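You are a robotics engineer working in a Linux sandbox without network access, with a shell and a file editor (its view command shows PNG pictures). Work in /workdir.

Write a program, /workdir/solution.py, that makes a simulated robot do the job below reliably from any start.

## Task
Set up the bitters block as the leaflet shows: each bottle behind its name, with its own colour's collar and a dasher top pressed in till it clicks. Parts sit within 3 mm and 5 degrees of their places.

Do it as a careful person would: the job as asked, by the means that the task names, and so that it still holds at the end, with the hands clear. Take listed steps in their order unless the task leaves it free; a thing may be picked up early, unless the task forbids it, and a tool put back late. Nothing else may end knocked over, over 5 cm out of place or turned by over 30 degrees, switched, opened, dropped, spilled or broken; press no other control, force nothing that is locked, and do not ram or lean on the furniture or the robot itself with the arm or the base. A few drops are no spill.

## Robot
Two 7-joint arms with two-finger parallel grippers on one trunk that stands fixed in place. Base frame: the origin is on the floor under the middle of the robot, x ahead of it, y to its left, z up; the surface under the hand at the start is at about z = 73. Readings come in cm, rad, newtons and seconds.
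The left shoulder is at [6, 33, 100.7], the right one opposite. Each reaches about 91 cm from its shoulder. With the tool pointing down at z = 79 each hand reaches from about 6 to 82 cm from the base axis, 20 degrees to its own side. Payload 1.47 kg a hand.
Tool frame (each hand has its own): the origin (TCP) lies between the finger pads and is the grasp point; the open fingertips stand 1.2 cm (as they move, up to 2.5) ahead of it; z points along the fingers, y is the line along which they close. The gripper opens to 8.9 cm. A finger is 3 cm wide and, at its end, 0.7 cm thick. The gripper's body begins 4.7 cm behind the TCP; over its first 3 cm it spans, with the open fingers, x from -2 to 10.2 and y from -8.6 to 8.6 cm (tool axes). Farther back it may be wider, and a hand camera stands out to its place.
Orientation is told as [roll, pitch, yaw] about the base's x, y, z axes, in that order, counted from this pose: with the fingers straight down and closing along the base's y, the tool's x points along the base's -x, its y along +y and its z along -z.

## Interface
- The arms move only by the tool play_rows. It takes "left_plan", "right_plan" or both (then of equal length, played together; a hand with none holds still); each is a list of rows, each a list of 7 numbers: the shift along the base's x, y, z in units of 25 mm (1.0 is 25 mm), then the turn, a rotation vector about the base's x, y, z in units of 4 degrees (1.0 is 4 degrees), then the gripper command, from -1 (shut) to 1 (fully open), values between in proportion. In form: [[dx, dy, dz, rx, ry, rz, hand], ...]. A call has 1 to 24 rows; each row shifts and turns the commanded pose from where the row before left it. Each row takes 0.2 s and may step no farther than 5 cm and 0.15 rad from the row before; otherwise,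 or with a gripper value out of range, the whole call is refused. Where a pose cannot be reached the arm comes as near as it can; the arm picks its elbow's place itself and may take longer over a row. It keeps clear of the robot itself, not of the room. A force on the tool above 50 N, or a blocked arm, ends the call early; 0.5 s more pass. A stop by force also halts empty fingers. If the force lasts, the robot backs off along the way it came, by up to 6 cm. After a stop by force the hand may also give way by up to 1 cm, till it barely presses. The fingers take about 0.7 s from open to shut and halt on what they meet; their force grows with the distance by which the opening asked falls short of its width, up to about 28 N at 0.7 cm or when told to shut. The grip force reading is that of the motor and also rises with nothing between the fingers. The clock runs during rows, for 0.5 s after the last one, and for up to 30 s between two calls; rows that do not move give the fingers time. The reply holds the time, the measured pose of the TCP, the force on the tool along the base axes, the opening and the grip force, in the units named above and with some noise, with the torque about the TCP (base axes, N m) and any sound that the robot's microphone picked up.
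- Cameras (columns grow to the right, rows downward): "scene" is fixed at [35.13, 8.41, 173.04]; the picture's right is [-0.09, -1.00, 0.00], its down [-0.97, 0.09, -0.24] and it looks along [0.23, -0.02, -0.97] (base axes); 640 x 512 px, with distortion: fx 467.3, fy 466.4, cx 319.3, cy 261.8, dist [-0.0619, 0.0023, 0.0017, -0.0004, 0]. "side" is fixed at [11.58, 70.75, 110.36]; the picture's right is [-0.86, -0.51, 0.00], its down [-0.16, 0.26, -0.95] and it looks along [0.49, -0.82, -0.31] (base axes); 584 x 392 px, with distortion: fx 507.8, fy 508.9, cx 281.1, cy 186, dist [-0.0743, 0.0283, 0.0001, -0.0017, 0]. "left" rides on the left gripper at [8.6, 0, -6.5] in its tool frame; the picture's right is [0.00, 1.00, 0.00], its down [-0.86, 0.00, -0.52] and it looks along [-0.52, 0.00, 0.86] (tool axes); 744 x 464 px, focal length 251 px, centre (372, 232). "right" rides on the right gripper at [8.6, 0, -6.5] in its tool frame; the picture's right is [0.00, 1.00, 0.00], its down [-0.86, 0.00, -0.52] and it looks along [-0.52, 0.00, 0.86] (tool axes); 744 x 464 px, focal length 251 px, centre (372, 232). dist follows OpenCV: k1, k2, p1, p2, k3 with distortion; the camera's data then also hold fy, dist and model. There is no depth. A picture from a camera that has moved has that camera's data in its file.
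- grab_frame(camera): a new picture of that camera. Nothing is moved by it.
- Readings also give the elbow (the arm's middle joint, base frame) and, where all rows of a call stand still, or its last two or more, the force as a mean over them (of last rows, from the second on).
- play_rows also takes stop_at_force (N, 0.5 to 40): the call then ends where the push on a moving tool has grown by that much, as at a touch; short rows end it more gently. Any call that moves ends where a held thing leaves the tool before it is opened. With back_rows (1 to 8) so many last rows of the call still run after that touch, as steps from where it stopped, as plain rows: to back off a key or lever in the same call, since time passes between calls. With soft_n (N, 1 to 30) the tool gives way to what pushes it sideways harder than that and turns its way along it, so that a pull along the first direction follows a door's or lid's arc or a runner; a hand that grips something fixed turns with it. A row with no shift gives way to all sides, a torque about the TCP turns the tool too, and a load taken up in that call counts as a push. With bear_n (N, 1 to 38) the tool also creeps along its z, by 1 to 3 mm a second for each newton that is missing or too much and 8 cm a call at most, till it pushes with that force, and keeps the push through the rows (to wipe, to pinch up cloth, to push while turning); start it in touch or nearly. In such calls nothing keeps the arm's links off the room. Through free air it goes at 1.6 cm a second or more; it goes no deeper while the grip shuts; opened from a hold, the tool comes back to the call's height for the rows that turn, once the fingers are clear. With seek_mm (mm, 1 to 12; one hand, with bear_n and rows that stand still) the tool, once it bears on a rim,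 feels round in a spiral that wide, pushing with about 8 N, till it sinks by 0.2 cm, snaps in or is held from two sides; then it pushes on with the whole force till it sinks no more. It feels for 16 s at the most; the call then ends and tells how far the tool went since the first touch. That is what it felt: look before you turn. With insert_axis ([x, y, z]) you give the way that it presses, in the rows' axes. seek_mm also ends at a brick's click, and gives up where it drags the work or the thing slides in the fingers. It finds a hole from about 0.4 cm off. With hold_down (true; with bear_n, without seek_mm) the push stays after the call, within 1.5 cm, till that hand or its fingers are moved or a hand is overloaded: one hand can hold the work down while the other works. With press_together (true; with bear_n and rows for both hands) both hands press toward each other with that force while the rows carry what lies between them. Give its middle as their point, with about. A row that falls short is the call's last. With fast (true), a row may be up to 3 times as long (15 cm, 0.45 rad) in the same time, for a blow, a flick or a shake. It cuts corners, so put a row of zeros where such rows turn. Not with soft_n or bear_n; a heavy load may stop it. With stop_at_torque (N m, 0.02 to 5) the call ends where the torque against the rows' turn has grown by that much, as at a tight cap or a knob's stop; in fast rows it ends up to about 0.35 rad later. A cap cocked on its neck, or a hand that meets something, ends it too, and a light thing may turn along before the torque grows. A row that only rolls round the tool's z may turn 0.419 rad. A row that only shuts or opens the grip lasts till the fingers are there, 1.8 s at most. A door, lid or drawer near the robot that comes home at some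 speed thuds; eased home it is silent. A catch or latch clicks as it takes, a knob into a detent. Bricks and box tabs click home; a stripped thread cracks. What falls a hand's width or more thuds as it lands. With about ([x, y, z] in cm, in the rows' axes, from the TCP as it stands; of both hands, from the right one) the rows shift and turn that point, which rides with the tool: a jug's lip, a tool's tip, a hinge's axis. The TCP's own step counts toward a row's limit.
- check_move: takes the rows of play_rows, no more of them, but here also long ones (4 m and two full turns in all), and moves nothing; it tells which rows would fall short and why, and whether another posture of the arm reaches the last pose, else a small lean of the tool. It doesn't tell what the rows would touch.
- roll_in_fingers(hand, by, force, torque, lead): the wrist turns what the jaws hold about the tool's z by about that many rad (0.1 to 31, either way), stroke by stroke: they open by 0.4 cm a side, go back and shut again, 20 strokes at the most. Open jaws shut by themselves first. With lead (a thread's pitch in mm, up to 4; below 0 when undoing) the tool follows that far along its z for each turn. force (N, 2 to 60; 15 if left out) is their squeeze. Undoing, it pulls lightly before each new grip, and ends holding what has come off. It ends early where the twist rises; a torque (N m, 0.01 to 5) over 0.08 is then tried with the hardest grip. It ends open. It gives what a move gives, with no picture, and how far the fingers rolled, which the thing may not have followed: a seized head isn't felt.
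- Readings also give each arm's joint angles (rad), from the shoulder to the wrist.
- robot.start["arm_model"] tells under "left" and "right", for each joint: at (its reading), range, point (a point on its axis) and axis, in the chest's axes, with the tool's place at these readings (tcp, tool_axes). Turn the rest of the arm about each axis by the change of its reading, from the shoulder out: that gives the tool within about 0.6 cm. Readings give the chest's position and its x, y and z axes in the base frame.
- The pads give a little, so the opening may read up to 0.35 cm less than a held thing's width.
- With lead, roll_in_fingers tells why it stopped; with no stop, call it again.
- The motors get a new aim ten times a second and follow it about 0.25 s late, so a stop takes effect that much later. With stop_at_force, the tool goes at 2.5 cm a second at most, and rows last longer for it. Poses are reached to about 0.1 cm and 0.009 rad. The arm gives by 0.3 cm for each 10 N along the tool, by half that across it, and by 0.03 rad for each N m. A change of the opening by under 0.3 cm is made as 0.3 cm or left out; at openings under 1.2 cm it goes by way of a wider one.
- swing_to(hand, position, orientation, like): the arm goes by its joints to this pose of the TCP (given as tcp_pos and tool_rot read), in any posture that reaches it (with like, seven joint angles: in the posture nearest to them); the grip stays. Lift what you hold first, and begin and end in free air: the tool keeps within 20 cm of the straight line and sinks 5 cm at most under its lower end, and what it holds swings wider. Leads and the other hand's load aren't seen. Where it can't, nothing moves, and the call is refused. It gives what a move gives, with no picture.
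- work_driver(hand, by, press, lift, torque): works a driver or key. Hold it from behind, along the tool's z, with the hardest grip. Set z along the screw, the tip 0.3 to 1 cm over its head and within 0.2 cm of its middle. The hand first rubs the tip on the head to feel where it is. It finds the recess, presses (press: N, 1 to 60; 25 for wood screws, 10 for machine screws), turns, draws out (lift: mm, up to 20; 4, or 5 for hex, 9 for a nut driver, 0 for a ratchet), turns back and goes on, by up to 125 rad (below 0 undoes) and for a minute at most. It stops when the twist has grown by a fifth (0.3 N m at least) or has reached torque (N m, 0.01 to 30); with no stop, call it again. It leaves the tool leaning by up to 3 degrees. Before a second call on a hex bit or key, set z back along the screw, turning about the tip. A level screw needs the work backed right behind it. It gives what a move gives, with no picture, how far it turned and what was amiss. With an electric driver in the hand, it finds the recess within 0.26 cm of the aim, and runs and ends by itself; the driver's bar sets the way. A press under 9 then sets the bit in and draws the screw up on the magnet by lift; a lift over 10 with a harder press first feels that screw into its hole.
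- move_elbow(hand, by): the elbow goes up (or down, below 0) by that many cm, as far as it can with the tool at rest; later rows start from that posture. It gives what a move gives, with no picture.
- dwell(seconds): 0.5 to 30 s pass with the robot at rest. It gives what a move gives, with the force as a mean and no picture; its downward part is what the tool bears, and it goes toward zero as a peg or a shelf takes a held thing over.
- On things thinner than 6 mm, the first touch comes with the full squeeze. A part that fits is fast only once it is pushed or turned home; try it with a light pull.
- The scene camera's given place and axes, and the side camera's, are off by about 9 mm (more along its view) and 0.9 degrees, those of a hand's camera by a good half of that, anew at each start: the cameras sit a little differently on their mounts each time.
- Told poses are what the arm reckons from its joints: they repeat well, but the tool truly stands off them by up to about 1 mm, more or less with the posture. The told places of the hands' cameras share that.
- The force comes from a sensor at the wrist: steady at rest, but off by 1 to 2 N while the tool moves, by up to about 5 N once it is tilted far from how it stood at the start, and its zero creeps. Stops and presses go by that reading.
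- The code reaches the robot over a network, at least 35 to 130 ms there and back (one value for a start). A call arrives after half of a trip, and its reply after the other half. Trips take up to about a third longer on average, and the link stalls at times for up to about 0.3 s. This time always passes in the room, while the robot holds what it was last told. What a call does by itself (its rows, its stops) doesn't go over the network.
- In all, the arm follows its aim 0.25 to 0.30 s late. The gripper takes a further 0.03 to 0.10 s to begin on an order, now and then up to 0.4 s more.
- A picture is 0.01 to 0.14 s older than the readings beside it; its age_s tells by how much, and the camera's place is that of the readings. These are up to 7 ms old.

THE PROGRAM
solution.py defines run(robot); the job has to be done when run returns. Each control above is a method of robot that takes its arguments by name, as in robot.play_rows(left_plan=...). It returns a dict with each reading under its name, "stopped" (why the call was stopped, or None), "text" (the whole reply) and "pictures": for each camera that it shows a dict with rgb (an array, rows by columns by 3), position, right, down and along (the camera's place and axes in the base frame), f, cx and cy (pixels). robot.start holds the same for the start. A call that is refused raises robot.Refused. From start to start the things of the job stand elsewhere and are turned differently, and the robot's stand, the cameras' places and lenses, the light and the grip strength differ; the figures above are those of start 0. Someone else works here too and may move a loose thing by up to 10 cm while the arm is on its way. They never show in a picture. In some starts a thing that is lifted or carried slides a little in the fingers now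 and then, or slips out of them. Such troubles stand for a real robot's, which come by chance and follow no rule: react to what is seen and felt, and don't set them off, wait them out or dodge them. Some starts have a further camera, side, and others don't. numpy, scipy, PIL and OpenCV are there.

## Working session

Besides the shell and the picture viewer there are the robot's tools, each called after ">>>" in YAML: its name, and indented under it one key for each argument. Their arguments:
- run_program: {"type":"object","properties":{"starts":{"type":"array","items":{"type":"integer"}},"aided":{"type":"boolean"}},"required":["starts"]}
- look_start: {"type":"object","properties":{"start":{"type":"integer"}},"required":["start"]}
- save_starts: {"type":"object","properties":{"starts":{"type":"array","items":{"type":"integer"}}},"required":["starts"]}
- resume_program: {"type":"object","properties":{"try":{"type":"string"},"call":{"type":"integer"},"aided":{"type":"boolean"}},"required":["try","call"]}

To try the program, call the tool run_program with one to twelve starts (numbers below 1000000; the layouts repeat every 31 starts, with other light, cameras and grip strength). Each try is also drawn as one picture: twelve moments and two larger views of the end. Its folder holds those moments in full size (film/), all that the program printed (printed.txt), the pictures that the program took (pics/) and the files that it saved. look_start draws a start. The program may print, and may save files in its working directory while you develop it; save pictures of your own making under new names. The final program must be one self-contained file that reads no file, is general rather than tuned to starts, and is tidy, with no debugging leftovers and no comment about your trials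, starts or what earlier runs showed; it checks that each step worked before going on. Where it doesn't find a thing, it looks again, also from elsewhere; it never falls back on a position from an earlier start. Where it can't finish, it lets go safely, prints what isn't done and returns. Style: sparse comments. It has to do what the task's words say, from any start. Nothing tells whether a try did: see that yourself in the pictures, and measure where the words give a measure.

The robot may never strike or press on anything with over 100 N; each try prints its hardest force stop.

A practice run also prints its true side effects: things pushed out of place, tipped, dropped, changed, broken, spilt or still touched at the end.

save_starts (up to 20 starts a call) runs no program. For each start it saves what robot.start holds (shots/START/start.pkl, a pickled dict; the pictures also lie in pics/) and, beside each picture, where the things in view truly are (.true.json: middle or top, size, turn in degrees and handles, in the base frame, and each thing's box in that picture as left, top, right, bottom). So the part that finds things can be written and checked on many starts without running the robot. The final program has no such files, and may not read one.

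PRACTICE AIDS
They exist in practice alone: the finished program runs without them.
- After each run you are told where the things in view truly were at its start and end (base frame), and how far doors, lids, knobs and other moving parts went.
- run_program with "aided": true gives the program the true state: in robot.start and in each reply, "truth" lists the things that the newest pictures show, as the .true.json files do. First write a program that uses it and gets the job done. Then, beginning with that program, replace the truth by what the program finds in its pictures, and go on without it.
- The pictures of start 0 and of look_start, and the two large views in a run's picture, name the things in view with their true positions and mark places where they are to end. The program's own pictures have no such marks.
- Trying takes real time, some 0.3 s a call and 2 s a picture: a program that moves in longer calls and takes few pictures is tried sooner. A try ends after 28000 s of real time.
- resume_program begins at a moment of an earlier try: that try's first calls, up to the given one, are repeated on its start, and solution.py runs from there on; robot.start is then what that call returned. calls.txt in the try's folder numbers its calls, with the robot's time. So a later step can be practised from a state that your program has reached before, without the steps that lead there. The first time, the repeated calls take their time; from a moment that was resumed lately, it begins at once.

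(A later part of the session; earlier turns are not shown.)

```bash
cd /workdir; cat dev/p3_job.py
```

```text
# ---------------------------------------------------------------- the job

SURE, PLAIN = .38, .15
SURVEY = [((50, 24, 101), -110, 15), ((54, 12, 100), -35, 25), ((54, 0, 95), -80, 25), ((54, 2, 95), 40, 18),
          ((60, 25, 98), 20, 25)]
SLANTS = (14, 20, 26, 32, 38, 44, 50)
SHOULDERS = Hold(1.4, 3.7, CAP)


class Seat(NamedTuple):
    """Where a thing goes: a point of its base (or of the bench), so far under the rim, and its tilt there."""
    base: Thing
    point: tuple
    depth: float = 0
    tilt: float = 0

    @property
    def pos(self):
        return self.base.world(self.point) if self.base else np.array(self.point)

    def headings(self, slant):
        return np.add((-15, 0, 15), 180 * (slant < 0)) if self.tilt else range(-180, 180, 15)

    def holding(self, thing):
        """A copy of the thing, standing in this seat."""
        other = thing.at(self.pos, np.eye(3))
        other.base = self.base
        return other


class Plan(NamedTuple):
    cost: float = np.inf
    hand: Hand = None
    hold: Hold = None
    heading: float = 0
    slant: float = 0
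    seat: Seat = None


def around(thing):
    """As far as the thing may have been moved."""
    return np.add(thing.pos[[0, 0, 1, 1]], (-16, 16, -16, 16))


class Job:
    def __init__(self, robot):
        self.robot, self.readings = robot, robot.start
        self.hands = [Hand(self, 'left'), Hand(self, 'right')]
        self.block, self.rack, self.leaflet = Block(), Rack(), Leaflet()
        self.bottles, self.collars, self.tops = ([kind(c) for c in COLOURS] for kind in (Bottle, Collar, Top))
        self.parts = self.bottles + self.collars + self.tops
        self.done, self.setbacks, self.mistakes = set(), [], []

    def known(self):
        return [t for t in (self.block, self.rack, *self.parts) if t.found]

    def resting(self):
        return [t for t in self.known() if all(t is not h.held for h in self.hands)]

    def obstacles(self, *but):
        return [t for t in (*self.resting(), self.leaflet) if t not in but]

    def ceiling(self):
        return max([TABLE + MOUTH] + [t.corners()[:, 2].max() for t in self.resting()])

    def seat(self, thing):
        bottle = self.bottles[COLOURS.index(thing.colour)]
        if thing is bottle:
            return Seat(self.block, (0, self.block.holes[thing.colour], HOLE_FLOOR), BLOCK_TOP - HOLE_FLOOR)
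        depth = CORK if thing in self.tops else MOUTH - LEDGE
        return Seat(bottle, (0, 0, MOUTH - depth), depth)

    def is_seated(self, thing):
        seat = thing.found and thing.base and self.seat(thing)
        return bool(seat) and thing.base is seat.base and np.linalg.norm(thing.pos - seat.pos) < 1

    def is_free(self, pos, R, thing, base=None):
        """Whether the thing has room at these places."""
        core = pos[..., None, :] + np.outer((.2, .6, 1), R[:, 2] * thing.middle)
        return np.min([t.distance(core) for t in self.obstacles(thing, base)], (0, -1)) > .3

    def free_seats(self, thing):
        """The empty seats that would take the thing."""
        seats = [Seat(self.rack, (0, y, RACK_FLOOR), RACK_TOP - RACK_FLOOR) for y in SOCKETS if thing in self.tops]
        seats.sort(key=lambda s: -s.pos[1])
        if self.block.found and (thing in self.bottles or all(map(self.is_seated, self.bottles))):
            seats += [self.seat(t) for t in self.parts if type(t) is type(thing)]
        others = [t for t in self.resting() if type(t) is type(thing) and t is not thing]
        return [s for s in seats if s.base.found and all(np.linalg.norm(t.pos - s.pos) > 1.5 for t in others)]

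    # ------------------------------------------------------------ finding

    def guesses(self, thing, views, area, thorough):
        """Groups of poses to try, the likeliest group first."""
        if thing.found:
            yield [self.seat(thing).holding(thing) if self.is_seated(thing) else thing]
        if thing not in self.parts:
            turns, step = (range(-60, 61, 3), .4) if thing is self.block else (range(-90, 90, 5), .8)
            central = sorted(views, key=lambda v: abs(v.tool_pos[1]))[:3]
            yield candidates(central, thing, 0, TABLE, turns, area, 3, thing, step=step)
            return
        yield from ([seat.holding(thing)] for seat in self.free_seats(thing))
        loose = Seat(None, (0, 0, 0)).holding(thing)

        def likely(tilt, height):
            return candidates(views, loose, tilt, height, range(0, 360, 15) if tilt else [0], area, 4, thing,
                              lambda pos, R: self.is_free(pos, R, thing))
        for level in TABLE + np.array([0, 1.7, BLOCK_TOP] if thorough else [0]):
            if thing not in self.tops:
                yield likely(0, level)
            if thorough:
                yield [guess for tilt, height in thing.lying for guess in likely(tilt, level + height)]

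    def fits(self, thing, guess, views):
        """The guess fitted to the views, as it stands and also free to tilt, and how sure each is (above 0 will do)."""
        if guess.base and guess.base is not self.rack:
            freedoms = [(SEATED, thing.lookalike)]
        elif thing in self.parts:
            freedoms = [(TURNING if guess.lies else ON_TABLE, SURE), (LOOSE, SURE + .12)]
        else:
            freedoms = [(TURNING, SURE)]
        for sigma, needed in freedoms:
            fitted, quality = fit(views, guess, sigma, thing)
            if thing in self.parts and not self.is_free(fitted.pos, fitted.R, thing, guess.base or thing):
                continue
            if fitted.corners()[:, 2].min() > TABLE - .6:
                doubts = sum(t is thing and np.linalg.norm(fitted.pos - pos) < 1.5 for t, pos in self.mistakes)
                yield quality - needed - .1 * doubts * (not thing.found), fitted

    def sighting(self, thing, views, area=BENCH, thorough=True):
        """How sure the views make of the thing's likeliest pose, and a copy of it at that pose."""
        best = (-1, None)
        for k, guesses in enumerate(self.guesses(thing, views, area, thorough)):
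            best = max([best, *(f for guess in guesses for f in self.fits(thing, guess, views))], key=lambda f: f[0])
            if best[0] > (0 if k == 0 and thing.found else PLAIN):
                break
        return best

    def update(self, thing, fitted):
        """Take over a fitted pose; what stands in the thing goes with it."""
        for other in self.known():
            if other.base is thing:
                self.update(other, other.at(fitted.world((other.pos - thing.pos) @ thing.R), other.R))
        thing.pos, thing.R, thing.base, thing.found = fitted.pos, fitted.R, fitted.base, True

    def adopt(self, thing, fitted, views):
        self.update(thing, fitted)
        for view in views:
            view.shade(self.known())
        if thing is self.block and len(thing.holes) < 4:
            self.name_holes(views)
            self.leaflet.stand_behind(thing)

    def locate(self, thing, views, area=BENCH, thorough=True):
        sureness, fitted = self.sighting(thing, views, area, thorough)
        if sureness > 0:
            self.adopt(thing, fitted, views)
        return sureness > 0

    def name_holes(self, views):
        def shown(colour, y):
            strip = self.block.world([(-3.3, y + d, BLOCK_TOP) for d in np.linspace(-1.5, 1.5, 7)])
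            return sum((v.map(colour)[pixel] * seen).sum() for v in views for pixel, seen in [v.pixels(strip, self.block)])
        order = linear_sum_assignment([[shown(c, y) for c in COLOURS] for y in HOLES], maximize=True)[1]
        self.block.name_holes([COLOURS[k] for k in order])

    def survey(self, hand):
        """Look over the bench, and find how this hand's camera sits."""
        self.make_way(hand)
        views = []
        for pos, heading, lean in SURVEY:
            with suppress(Trouble):
                hand.travel(Pose(np.multiply(pos, (1., hand.side, 1)), heading * hand.side, lean))
            views.append(hand.look())
        views.append(hand.view(self.robot.start['pictures'][hand.name]))
        marks = (self.block, self.rack, *self.bottles, *self.collars)
        calibrate_roughly(views)
        for view in views:
            view.shade(self.known())
        seen = [s for sureness, s in (self.sighting(t, views, thorough=False) for t in marks) if sureness > -.05]
        for view in views:
            view.shade(seen)
        calibrate(views, seen, (6, 4, 3, 2, 2))
        for view in views:
            view.shade(self.known())
        for thing in (*marks, *self.tops):
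            self.locate(thing, views, thorough=False)

    def lookouts(self, thing):
        """Hands and poses for a search: round where the thing was last, then all over the bench."""
        last = thing.pos[:2] if thing.pos.any() else np.array([55., 0])
        spots = sorted(product((40, 56, 72), (-42, -21, 0, 21, 42)), key=lambda s: np.linalg.norm(s - last))
        free = sorted((h for h in self.hands if not h.held), key=lambda h: h.parked * 15 - h.side * last[1])
        for hand in free:
            for spot, turn in zip([last, last, *spots], cycle((-40, 40))):
                heading = hand.bearing(np.r_[spot, 0]) + turn
                pose = Pose(np.r_[spot, max(self.ceiling() + 5, 93)] - 5 * ahead(heading), heading, 22)
                if (spot is last or spot[1] * hand.side >= 0) and self.rate(hand, pose, None, None, 6) < 12:
                    yield hand, pose

    def search(self, thing):
        thing.found, views, best = False, [], (0, None)
        for hand, pose in self.lookouts(thing):
            self.make_way(hand)
            hand.opening = 8.9
            hand.travel(pose)
            views.append(hand.look())
            self.notice_changes(views[-1])
            if len(views) > 1:
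                best = max(best, self.sighting(thing, views[-3:]), key=lambda f: f[0])
            if best[0] > PLAIN - .02 * max(len(views) - 3, 0):
                if best[1]:
                    return self.adopt(thing, best[1], views[-3:])
        self.mistakes.clear()
        raise Lost(f'the {thing} is nowhere to be seen')

    def notice_changes(self, view):
        """Tells whether a loose thing in plain view has been moved."""
        changed = False
        for thing in self.resting():
            near = np.linalg.norm(thing.pos - view.pos) < 34
            if near and not thing.base and view.pixels(thing.corners(), thing)[1].mean() > .8:
                sureness, fitted = self.sighting(thing, [view], around(thing))
                if sureness > PLAIN and fitted.moved_from(thing):
                    self.adopt(thing, fitted, [view])
                    changed = True
        return changed

    def has_moved(self, thing, view):
        """Find the thing, and what it stands in, again in a fresh view."""
        before, chain = copy.copy(thing), [thing]
        while chain[0].base:
            chain.insert(0, chain[0].base)
        missed = [t for t in chain if not self.locate(t, [view], around(t))]
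        if thing in missed:
            self.mistakes.append((missed[0], missed[0].pos))
            missed[0].found = False
            raise Trouble(f'the {missed[0]} is no longer where it was')
        return thing.moved_from(before)

    def see_in_hand(self, hand, view):
        """Find how the held thing sits in the fingers: it may have slid down, or swung between them."""
        thing, fits = hand.held, []
        pivot = thing.world([0, 0, hand.plan.hold.lowest + .8])
        for swing, freedom, doubt in ((0, .01, 0), (0, .08, .12), (.15, .08, .15), (-.15, .08, .15)):
            R = rot(hand.R[:, 1] * swing)
            for slide in (0, .35, .7):
                start = thing.at(pivot + R @ (thing.pos - pivot) - UP * slide, R @ thing.R)
                fitted, quality = fit([view], start, (.3, .08, .3, .015, freedom, 0), thing, hand.R)
                fits.append((doubt + slide / 15 - quality, fitted))
        doubt, fitted = cheapest(fits)
        if doubt < -.2:
            thing.pos, thing.R = fitted.pos, fitted.R
            hand.take(thing)

    # ------------------------------------------------------------ planning

    def rate(self, hand, pose, thing, base, opening):
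        """A cost for coming down to this pose, from the posture and from how near the arm gets to other things."""
        cost, _, arm = hand.posture(pose)
        if arm is None or pose.pos[1] * hand.side < -27:
            return np.inf
        spheres = hand_spheres(opening)
        points = np.vstack([pose.pos + spheres[:, :3] @ pose.R.T, arm[:, :3]])
        radii = np.r_[spheres[:, 3], arm[:, 3]]
        gaps = [(points[:, 2] - radii - TABLE + 1)[12:]]
        gaps += [(t.distance(points) - radii)[12 * (t is base):] for t in self.obstacles(thing)]
        gap = np.concatenate(gaps).min()
        cost += hand.posture(pose.level(max(pose.pos[2], 93)))[0]
        cost += sum(12 * np.exp(-pose.span(other, 1.5, 20) ** 2) for other in self.setbacks)
        return cost + (max(1.2 - gap, 0) / .4) ** 2 if gap > -.2 else np.inf

    def best_pose(self, hand, poses, thing, base, opening):
        """The cheapest of the poses, which may be given in any number of turns."""
        rated = []
        for pose in poses:
            off = (pose.heading - hand.bearing(pose.pos) + 180) % 360 - 180
            pose = pose._replace(heading=hand.bearing(pose.pos) + off)
            rated.append((self.rate(hand, pose, thing, base, opening) + (off / 120) ** 2, pose))
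        return cheapest(rated)

    def grips(self, thing, holds, slants):
        """The ways to come at the thing, each at its best heading."""
        options = [(range(-135, 136, 15), slant) for slant in slants]
        if thing.lies:
            options = [([thing.azimuth + turn], lean + side * thing.tilt)
                       for turn, side in ((0, 1), (180, -1)) for lean in range(-30, 46, 5)]
        for hand, hold, (headings, slant) in product(self.hands, holds, options):
            if abs(slant) > 12:
                poses = [grasp(thing, hold, h, slant) for h in headings]
                cost, pose = self.best_pose(hand, poses, thing, thing.base, hold.opening)
                if cost < 40:
                    strain = (pose.lean / 25 if thing.lies else (slant - 24) / 15) ** 2
                    yield Plan(cost + strain + .5 * hand.parked, hand, hold, pose.heading, slant)

    def plan(self, thing, seat):
        """The best grip for bringing the thing to the seat."""
        plans = [Plan()]
        for plan in self.grips(thing, thing.holds if seat.tilt else thing.holds[:1], SLANTS):
            if plan.slant > 0 or not seat.base:
                poses = [grasp(thing.at(seat.pos, turned(h, np.sign(plan.slant) * seat.tilt)), plan.hold, h, plan.slant)
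                         for h in seat.headings(plan.slant)]
                cost = self.best_pose(plan.hand, poses, thing, seat.base, plan.hold.opening)[0]
                plans.append(plan._replace(cost=plan.cost + cost, seat=seat))
        return cheapest(plans)

    def resting_places(self, thing):
        """Free places that both hands reach: one to stand in, one to lie in."""
        spots = np.array([(x, y, TABLE + .5) for x in range(40, 60) for y in range(-18, 19)], float)
        room = np.min([t.distance(spots) for t in self.obstacles(thing)], 0)
        x, y, _ = spots[np.argmax(np.minimum(room, 8) - .1 * np.linalg.norm(spots[:, :2] - (52, 0), axis=1))]
        tilt, height = thing.lying[0]
        standing = [Seat(None, (x, y, TABLE))]
        if thing in self.tops:
            standing = sorted((s for s in self.free_seats(thing) if s.base is self.rack), key=lambda s: abs(s.pos[1]))[:1]
        return standing + [Seat(None, (x - thing.middle / 2, y, TABLE + height), 0, tilt)]

    def route(self, thing):
        """Straight to the thing's seat if that goes well, else by way of a place where it can be taken anew."""
        plans = [self.plan(thing, self.seat(thing))]
        for rest in self.resting_places(thing):
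            worthwhile = thing.lies or not rest.tilt and np.linalg.norm(rest.pos - thing.pos) > 6
            if worthwhile and cheapest(plans).cost > 14:
                plan = self.plan(thing, rest)
                plans.append(plan._replace(cost=plan.cost + 10))
        return cheapest(plans)

    def clear_height(self, hand, pose):
        """The least height at which the hand and its load, in this pose, are well over everything."""
        load = hand.in_hand.corners()[::2]
        spheres = np.vstack([hand_spheres(hand.plan.hold.width), np.c_[load, np.zeros(len(load))]])
        levels = np.arange(TABLE, TABLE + 31, .75)
        points = pose.level(0).pos + spheres[:, :3] @ pose.R.T + levels[:, None, None] * UP
        near = [t for t in self.obstacles() if t.distance(points[0]).min() < 12 or t is self.leaflet]
        gaps = np.min([points[..., 2] - TABLE - 2] + [t.distance(points) for t in near], 0) - spheres[:, 3]
        return levels[(gaps < 1.2).any(1)].max(initial=TABLE) + .75

    def low_way(self, hand, goal):
        """A way to the goal that has the load no higher than need be."""
        options = []
        vias = [(hand.pos + goal.pos) / 2] + [goal.pos + self.block.R[:, 0] * d for d in (-9, 8)]
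        for cost, way in sorted(hand.ways(goal, vias, 12), key=lambda w: w[0])[:5]:
            z = maximum_filter1d([self.clear_height(hand, p) for p in way], 3)
            z[0], z[-1] = max(z[0], hand.pos[2]), max(z[-1], goal.pos[2])
            z = np.minimum(np.maximum.accumulate(z), np.maximum.accumulate(z[::-1])[::-1])
            way = [p.level(height) for p, height in zip(way, z)]
            options.append((cost + z.mean() + 50 * any(hand.posture(p)[0] == np.inf for p in way), way + [goal]))
        return cheapest(options)[1]

    # ------------------------------------------------------------ handling

    def make_way(self, hand):
        for other in self.hands:
            if other is not hand and not other.parked:
                self.rise(other)
                other.park()
        hand.parked = False

    def rise(self, hand):
        """Straight up, till the fingers and their load are over everything."""
        height = self.ceiling() + 1.5 + max(3, np.linalg.norm(hand.in_hand.pos) if hand.held else 0)
        if hand.pos[2] < height - .5:
            hand.move(hand.pose.level(height))

    def approach(self, thing, plan):
        """Come right over the thing, looking twice. Returns the pose for the grip, or None if things have changed."""
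        if plan.cost == np.inf:
            raise Lost(f'the {thing} is out of reach')
        hand = plan.hand
        self.make_way(hand)
        hand.opening = plan.hold.opening
        pose = grasp(thing, plan.hold, plan.heading, plan.slant)
        self.setbacks.append(pose)
        for go, height in ((hand.travel, max(self.ceiling() + 5, pose.pos[2] + 6)), (hand.move, pose.pos[2] + 3.5)):
            go(pose.level(height))
            view = hand.look()
            if self.has_moved(thing, view) | self.notice_changes(view):
                return self.rise(hand)
            pose = grasp(thing, plan.hold, plan.heading, plan.slant)
        if thing.lies:
            hand.move(pose.level(hand.pos[2]))
        hand.align(pose.pos)
        return pose

    def pick(self, thing, plan):
        """Tells whether the thing was still there to be taken as planned."""
        hand, pose = plan.hand, self.approach(thing, plan)
        if not pose:
            self.setbacks.pop()
            return False
        hand.shift((pose.pos - hand.pos) * UP, .5, stop_at_force=4)
        if hand.pos[2] > pose.pos[2] + .8:
            raise Trouble(f'the fingers met something on their way down to the {thing}')
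        hand.grip(0)
        middle = thing.world([0, 0, plan.hold.lowest])
        thing.pos, thing.base = thing.pos - hand.R[:, 1] * ((middle - hand.pos) @ hand.R[:, 1]), None
        hand.plan, hand.clicked = plan, False
        hand.take(thing)
        hand.check_hold()
        self.setbacks.pop()
        return True

    def carry(self, hand, seat):
        """Bring the held thing over the seat, by what the camera shows of the two."""
        thing = hand.held
        self.make_way(hand)
        for _ in range(4):
            poses = [hand.carrying(seat.pos, seat.tilt, h) for h in seat.headings(hand.slant)]
            cost, goal = self.best_pose(hand, poses, thing, seat.base, hand.plan.hold.opening)
            if cost == np.inf:
                raise Trouble(f'the {thing} cannot be brought to its place as it is held')
            back = (seat.base in (self.rack, *self.bottles)) * (2 * UP - (3 + goal.lean / 25) * ahead(goal.heading))
            hand.move(*self.low_way(hand, goal.moved(UP * (seat.depth + 1.3) + back)))
            view = hand.look()
            self.see_in_hand(hand, view)
            if not seat.base or not self.has_moved(seat.base, view):
                hand.move(hand.carrying(seat.pos + UP * (seat.depth + 1), seat.tilt, goal.heading))
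                hand.align(seat.pos, hand.in_hand.pos)
                return goal
        raise Trouble(f'the {seat.base} does not stay where it is')

    def lower(self, hand, seat):
        """Down till it touches; tells whether that is in the seat."""
        hand.shift(UP * (seat.pos[2] - hand.held.pos[2] - .7), .3, stop_at_force=6 if seat.base else 3)
        hand.check_hold()
        return hand.held.pos[2] - seat.pos[2] < (.7 if hand.held in self.tops else 1)

    def place(self, hand, seat):
        thing, goal = hand.held, self.carry(hand, seat)
        if not self.lower(hand, seat) and seat.base:
            for feel in ({}, {'seek_mm': 4}):
                hand.bear(8, **feel)
                if self.lower(hand, seat):
                    break
            else:
                self.setbacks.append(goal)
                raise Trouble(f'the {thing} did not go in')
        hand.held, thing.base = None, seat.base
        thing.pos, thing.R = seat.pos, turned(thing.azimuth, seat.tilt)
        hand.grip(hand.plan.hold.opening)
        self.rise(hand)
        self.has_moved(thing, hand.look())

    def press(self, top):
        """Push on the cap, with the spout between the fingers; tells whether it has clicked."""
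        plan = cheapest([Plan(), *self.grips(top, [SHOULDERS], SLANTS[1:5])])
        hand, pose = plan.hand, self.approach(top, plan)
        if not pose:
            return False
        hand.grip(SHOULDERS.width)
        if not hand.shift((pose.pos - hand.pos - .95) * UP, .3, stop_at_force=4):
            self.mistakes.append((top, top.pos))
            top.found = False
            raise Trouble(f'the {top} is not on its bottle')
        axis = unit(-UP - .15 * ahead(hand.bearing(hand.pos)))  # the arm gives outward under load
        for force in (16, 27, 38, 46):
            if force < 40:
                hand.bear(force, axis)
            else:
                hand.shift(.7 * axis, .1)
            if any(h.clicked for h in self.hands):
                break
        hand.shift(axis * -max(hand.force[2], 0) / 11, .7)
        hand.grip(SHOULDERS.opening)
        self.rise(hand)
        return any(h.clicked for h in self.hands)

    def recover(self, put_down):
        """Get clear after a trouble. What is still held stays in the hand, unless it is to be put down."""
        for hand in self.hands:
            for rest in self.resting_places(hand.held) if put_down and hand.holds() else ():
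                with suppress(Trouble):
                    if hand.holds() and (rest.tilt or hand.plan.hold is hand.held.holds[0]):
                        self.place(hand, rest)
            with suppress(Trouble):
                if hand.held and not hand.holds():
                    hand.held.found, hand.held = False, None
                    hand.grip(min(max(hand.plan.hold.opening, hand.reading('width') + 1), 8.9))
                if hand.held:
                    hand.shift(3.5 * UP)
                else:
                    self.rise(hand)

    def attempt(self, thing):
        """Go on with the thing from where it is; tells whether it is in place now."""
        seat = self.seat(thing)
        for needed in (self.block, seat.base, thing.base, thing):
            if needed and not needed.found:
                self.search(needed)
        hand = next((h for h in self.hands if h.held), None)
        if hand:
            self.place(hand, hand.plan.seat)
        elif not self.is_seated(thing):
            plan = self.route(thing)
            if self.pick(thing, plan):
                self.place(plan.hand, plan.seat)
        return self.is_seated(thing) and (thing not in self.tops or self.press(thing))

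    def install(self, thing):
        for hand in self.hands:
            hand.clicked = False
        for turn in range(12):
            try:
                if self.attempt(thing):
                    return self.done.add(thing)
            except Trouble as trouble:
                print(f'Trouble: {trouble}.')
                self.recover(put_down=turn % 3 == 2 or isinstance(trouble, Lost))
                if isinstance(trouble, Lost):
                    return

    def work(self):
        for hand in self.hands:
            self.survey(hand)
        for thing in (self.block, self.rack, *self.parts):
            if not thing.found:
                with suppress(Lost if thing is not self.block else ()):
                    self.search(thing)
        for step in (self.bottles, self.collars, self.tops):
            for thing in step * 2:
                if thing not in self.done:
                    self.install(thing)
            if not self.done.issuperset(step):
                raise Trouble('a step is left unfinished')

    def finish(self):
        self.recover(put_down=True)
        for hand in self.hands:
            with suppress(Trouble):
                hand.park()


def run(robot):
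    job = Job(robot)
    try:
        job.work()
    except Trouble as trouble:
        print(f'Giving up: {trouble}.')
    job.finish()
    left = [str(t) for t in job.parts if t not in job.done]
    print(f'Not done: {", ".join(left)}.' if left else 'The bitters block is set up.')
```

```bash
cd /workdir; cat dev/log.py dev/drops.py
```

```text
# ---- development logging
import time as _time
np.set_printoptions(precision=2, suppress=True, linewidth=220, legacy='1.25')
_f = open('log.txt', 'w')
_S = {'truth': [], 'job': None, 'n': 0}
def log(*a):
    j = _S['job']
    print('%6.1f' % (j.readings['clock'] if j else 0), *a, file=_f, flush=True)
def _true(t):
    nm = {Block: 'bitters block', Rack: 'dasher drying rack', Bottle: f'{t.colour} dasher bottle', Collar: f'{t.colour} collar', Top: 'dasher top'}[type(t)]
    mid = t.world([0, 0, {Block: 2, Rack: 1, Bottle: 5.7, Collar: .65, Top: 2.1}[type(t)]])
    c = [x for x in _S['truth'] if x['name'] == nm]
    if not c: return ''
    x = min(c, key=lambda x: np.linalg.norm(mid - x['centre']))
    return 'err %s tilt %.0f/%s' % (mid - x['centre'], t.tilt, x['tilt'])
class _Robot:
    def __init__(s, r): s.r = r; s.start = r.start; s.Refused = r.Refused
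    def __getattr__(s, k):
        def call(**kw):
            _S['n'] += 1
            try: out = getattr(s.r, k)(**kw)
            except s.Refused as e:
                log('REFUSED', k, e); raise
            if out.get('truth') is not None and out.get('pictures'): _S['truth'] = out['truth']
            if k == 'grab_frame': pass
            elif k == 'check_move': log('  #%d check' % _S['n'], out['text'][:300])
            else:
                h = kw.get('hand') or ('left' if 'left_plan' in kw else 'right')
                extra = {a: str(b).replace('stopped in ', '').replace('the force on the tool changed by as much as was asked', 'touch').split(';')[0][:90] for a, b in out.items() if not a.startswith(('left_', 'right_', 'chest', 'stopped in', 'stops so')) and 'joints allow' not in a and a not in ('text', 'clock', 'pictures', 'truth') and b}
                log('  #%d %s' % (_S['n'], k[:4]), h[0], len(kw.get(h + '_plan', [])), {a: b for a, b in kw.items() if 'plan' not in a and k != 'swing_to'} or '', np.array(out[h + '_tcp_pos']), 'F', np.array(out[h + '_contact_force']), 'w', out[h + '_width'], 'j', np.round(out[h + '_joint angles'], 1), extra or '')
            return out
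        return call
def _wrap(cls, name, before=None, after=None):
    f = getattr(cls, name)
    def g(*a, **k):
        if before: log(before(*a, **k))
        t0 = _time.time()
        try: r = f(*a, **k)
        except Trouble as e:
            log('TROUBLE', name, e); raise
        if after: log(after(r, *a, **k), '(%.1fs)' % (_time.time() - t0))
        return r
    setattr(cls, name, g)
_fit = fit
def fit(*a, **k):
    r = _fit(*a, **k); _S.setdefault('q', []).append(round(r[1], 2)); return r
def _q():
    q = _S.pop('q', []); return sorted(q)[::-1][:4], len(q)
_wrap(Job, 'sighting', after=lambda r, s, t, *a, **k: f' sight {t} {r[0]:.2f} {r[1].pos if r[1] else None} {r[1] and r[1].base} q {_q()} {_true(r[1]) if r[1] else ""}')
_wrap(Job, 'low_way', after=lambda r, s, h, g: f' way z {[round(p.pos[2]) for p in r[::3]]} via {r[12].pos[:2]} lean {r[12].lean:.0f}')
_wrap(Job, 'see_in_hand', after=lambda r, s, h, v: f' in hand {h.in_hand.pos} axis {h.in_hand.R[:, 2]} q {_q()} {_true(h.held)}')
_wrap(Job, 'plan', after=lambda r, s, t, seat: f'PLAN {t} to {seat.base} tilt {seat.tilt}: {r.cost:.1f} {r.hand and r.hand.name} w {r.hold and r.hold.width} heading {r.heading:.0f} slant {r.slant:.0f}')
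_wrap(Job, 'pick', after=lambda r, s, t, p: f' picked {r} {p.hand.in_hand.pos if r else ""}')
_wrap(Job, 'lower', after=lambda r, s, h, seat: f' lowered {r} {h.held.pos - seat.pos} heading {h.heading:.0f} lean {h.lean:.0f}')
_wrap(Job, 'press', after=lambda r, s, t: f' pressed {r}')
_wrap(Job, 'survey', after=lambda r, s, h: f'SURVEY {h.name} {h.mount[:3]} {np.degrees(h.mount[3:])}')
_wrap(Job, 'search', before=lambda s, t: f'SEARCH {t}')
_wrap(Job, 'attempt')
import pickle as _pk
_looks = open('looks.pkl', 'wb')
_look = Hand.look
def _l(h):
    v = _look(h); j = h.job; _S['k'] = _S.get('k', -1) + 1
    things = [j.block, j.rack, *j.parts]
    def st(t): return (t.pos.copy(), t.R.copy(), t.found, things.index(t.base) if t.base else None)
    _pk.dump(dict(k=_S['k'], n=_S['n'], hand=h.name, mount=h.mount.copy(), gain=h.gain, readings={a: b for a, b in j.readings.items() if a not in ('pictures', 'truth', 'arm_model')},
                  things=[st(t) for t in things], holes=list(j.block.holes), held=things.index(h.held) if h.held else None, truth=_S['truth'], heading=h.heading, lean=h.lean), _looks); _looks.flush()
    log('  look k=%d' % _S['k']); return v
Hand.look = _l
_init = Job.__init__
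def _i(s, r): _init(s, r); _S['job'] = s
Job.__init__ = _i
_run = run
def run(robot):
    try: _run(_Robot(robot))
    except Exception:
        import traceback; log(traceback.format_exc()); raise


# ---- development: let go of things on purpose, to exercise the recovery
_rng = None
_dropped = set()
_low = Job.low_way
_KINDS = (Bottle, Collar, Top)
def _drop_way(s, hand, goal):
    global _rng
    if _rng is None: _rng = np.random.default_rng(int(abs(s.robot.start['left_tcp_pos'][0] * 1000) + s.robot.start['pictures']['left']['rgb'][::50, ::50].sum()))
    way = _low(s, hand, goal); t = hand.held
    if t not in _dropped and isinstance(t, _KINDS) and _rng.random() < .6:
        _dropped.add(t)
        k = 0 if _rng.random() < .5 else _rng.integers(1, len(way))
        hand.move(*way[:k + 1])
        v = (way[min(k + 2, len(way) - 1)].pos - way[k].pos) if k else UP * 0
        v = unit(v) * (1.2 if k else 0)
        hand.play([[*(v / 2.5), 0, 0, 0, (hand.plan.hold.width + .8) / 4.45 - 1]] * (2 if k else 1))
        log(f'DROP {t} k {k} from {t.pos}')
        hand.grip(0)
        raise Trouble('dropped on purpose')
    return way
Job.low_way = _drop_way
```

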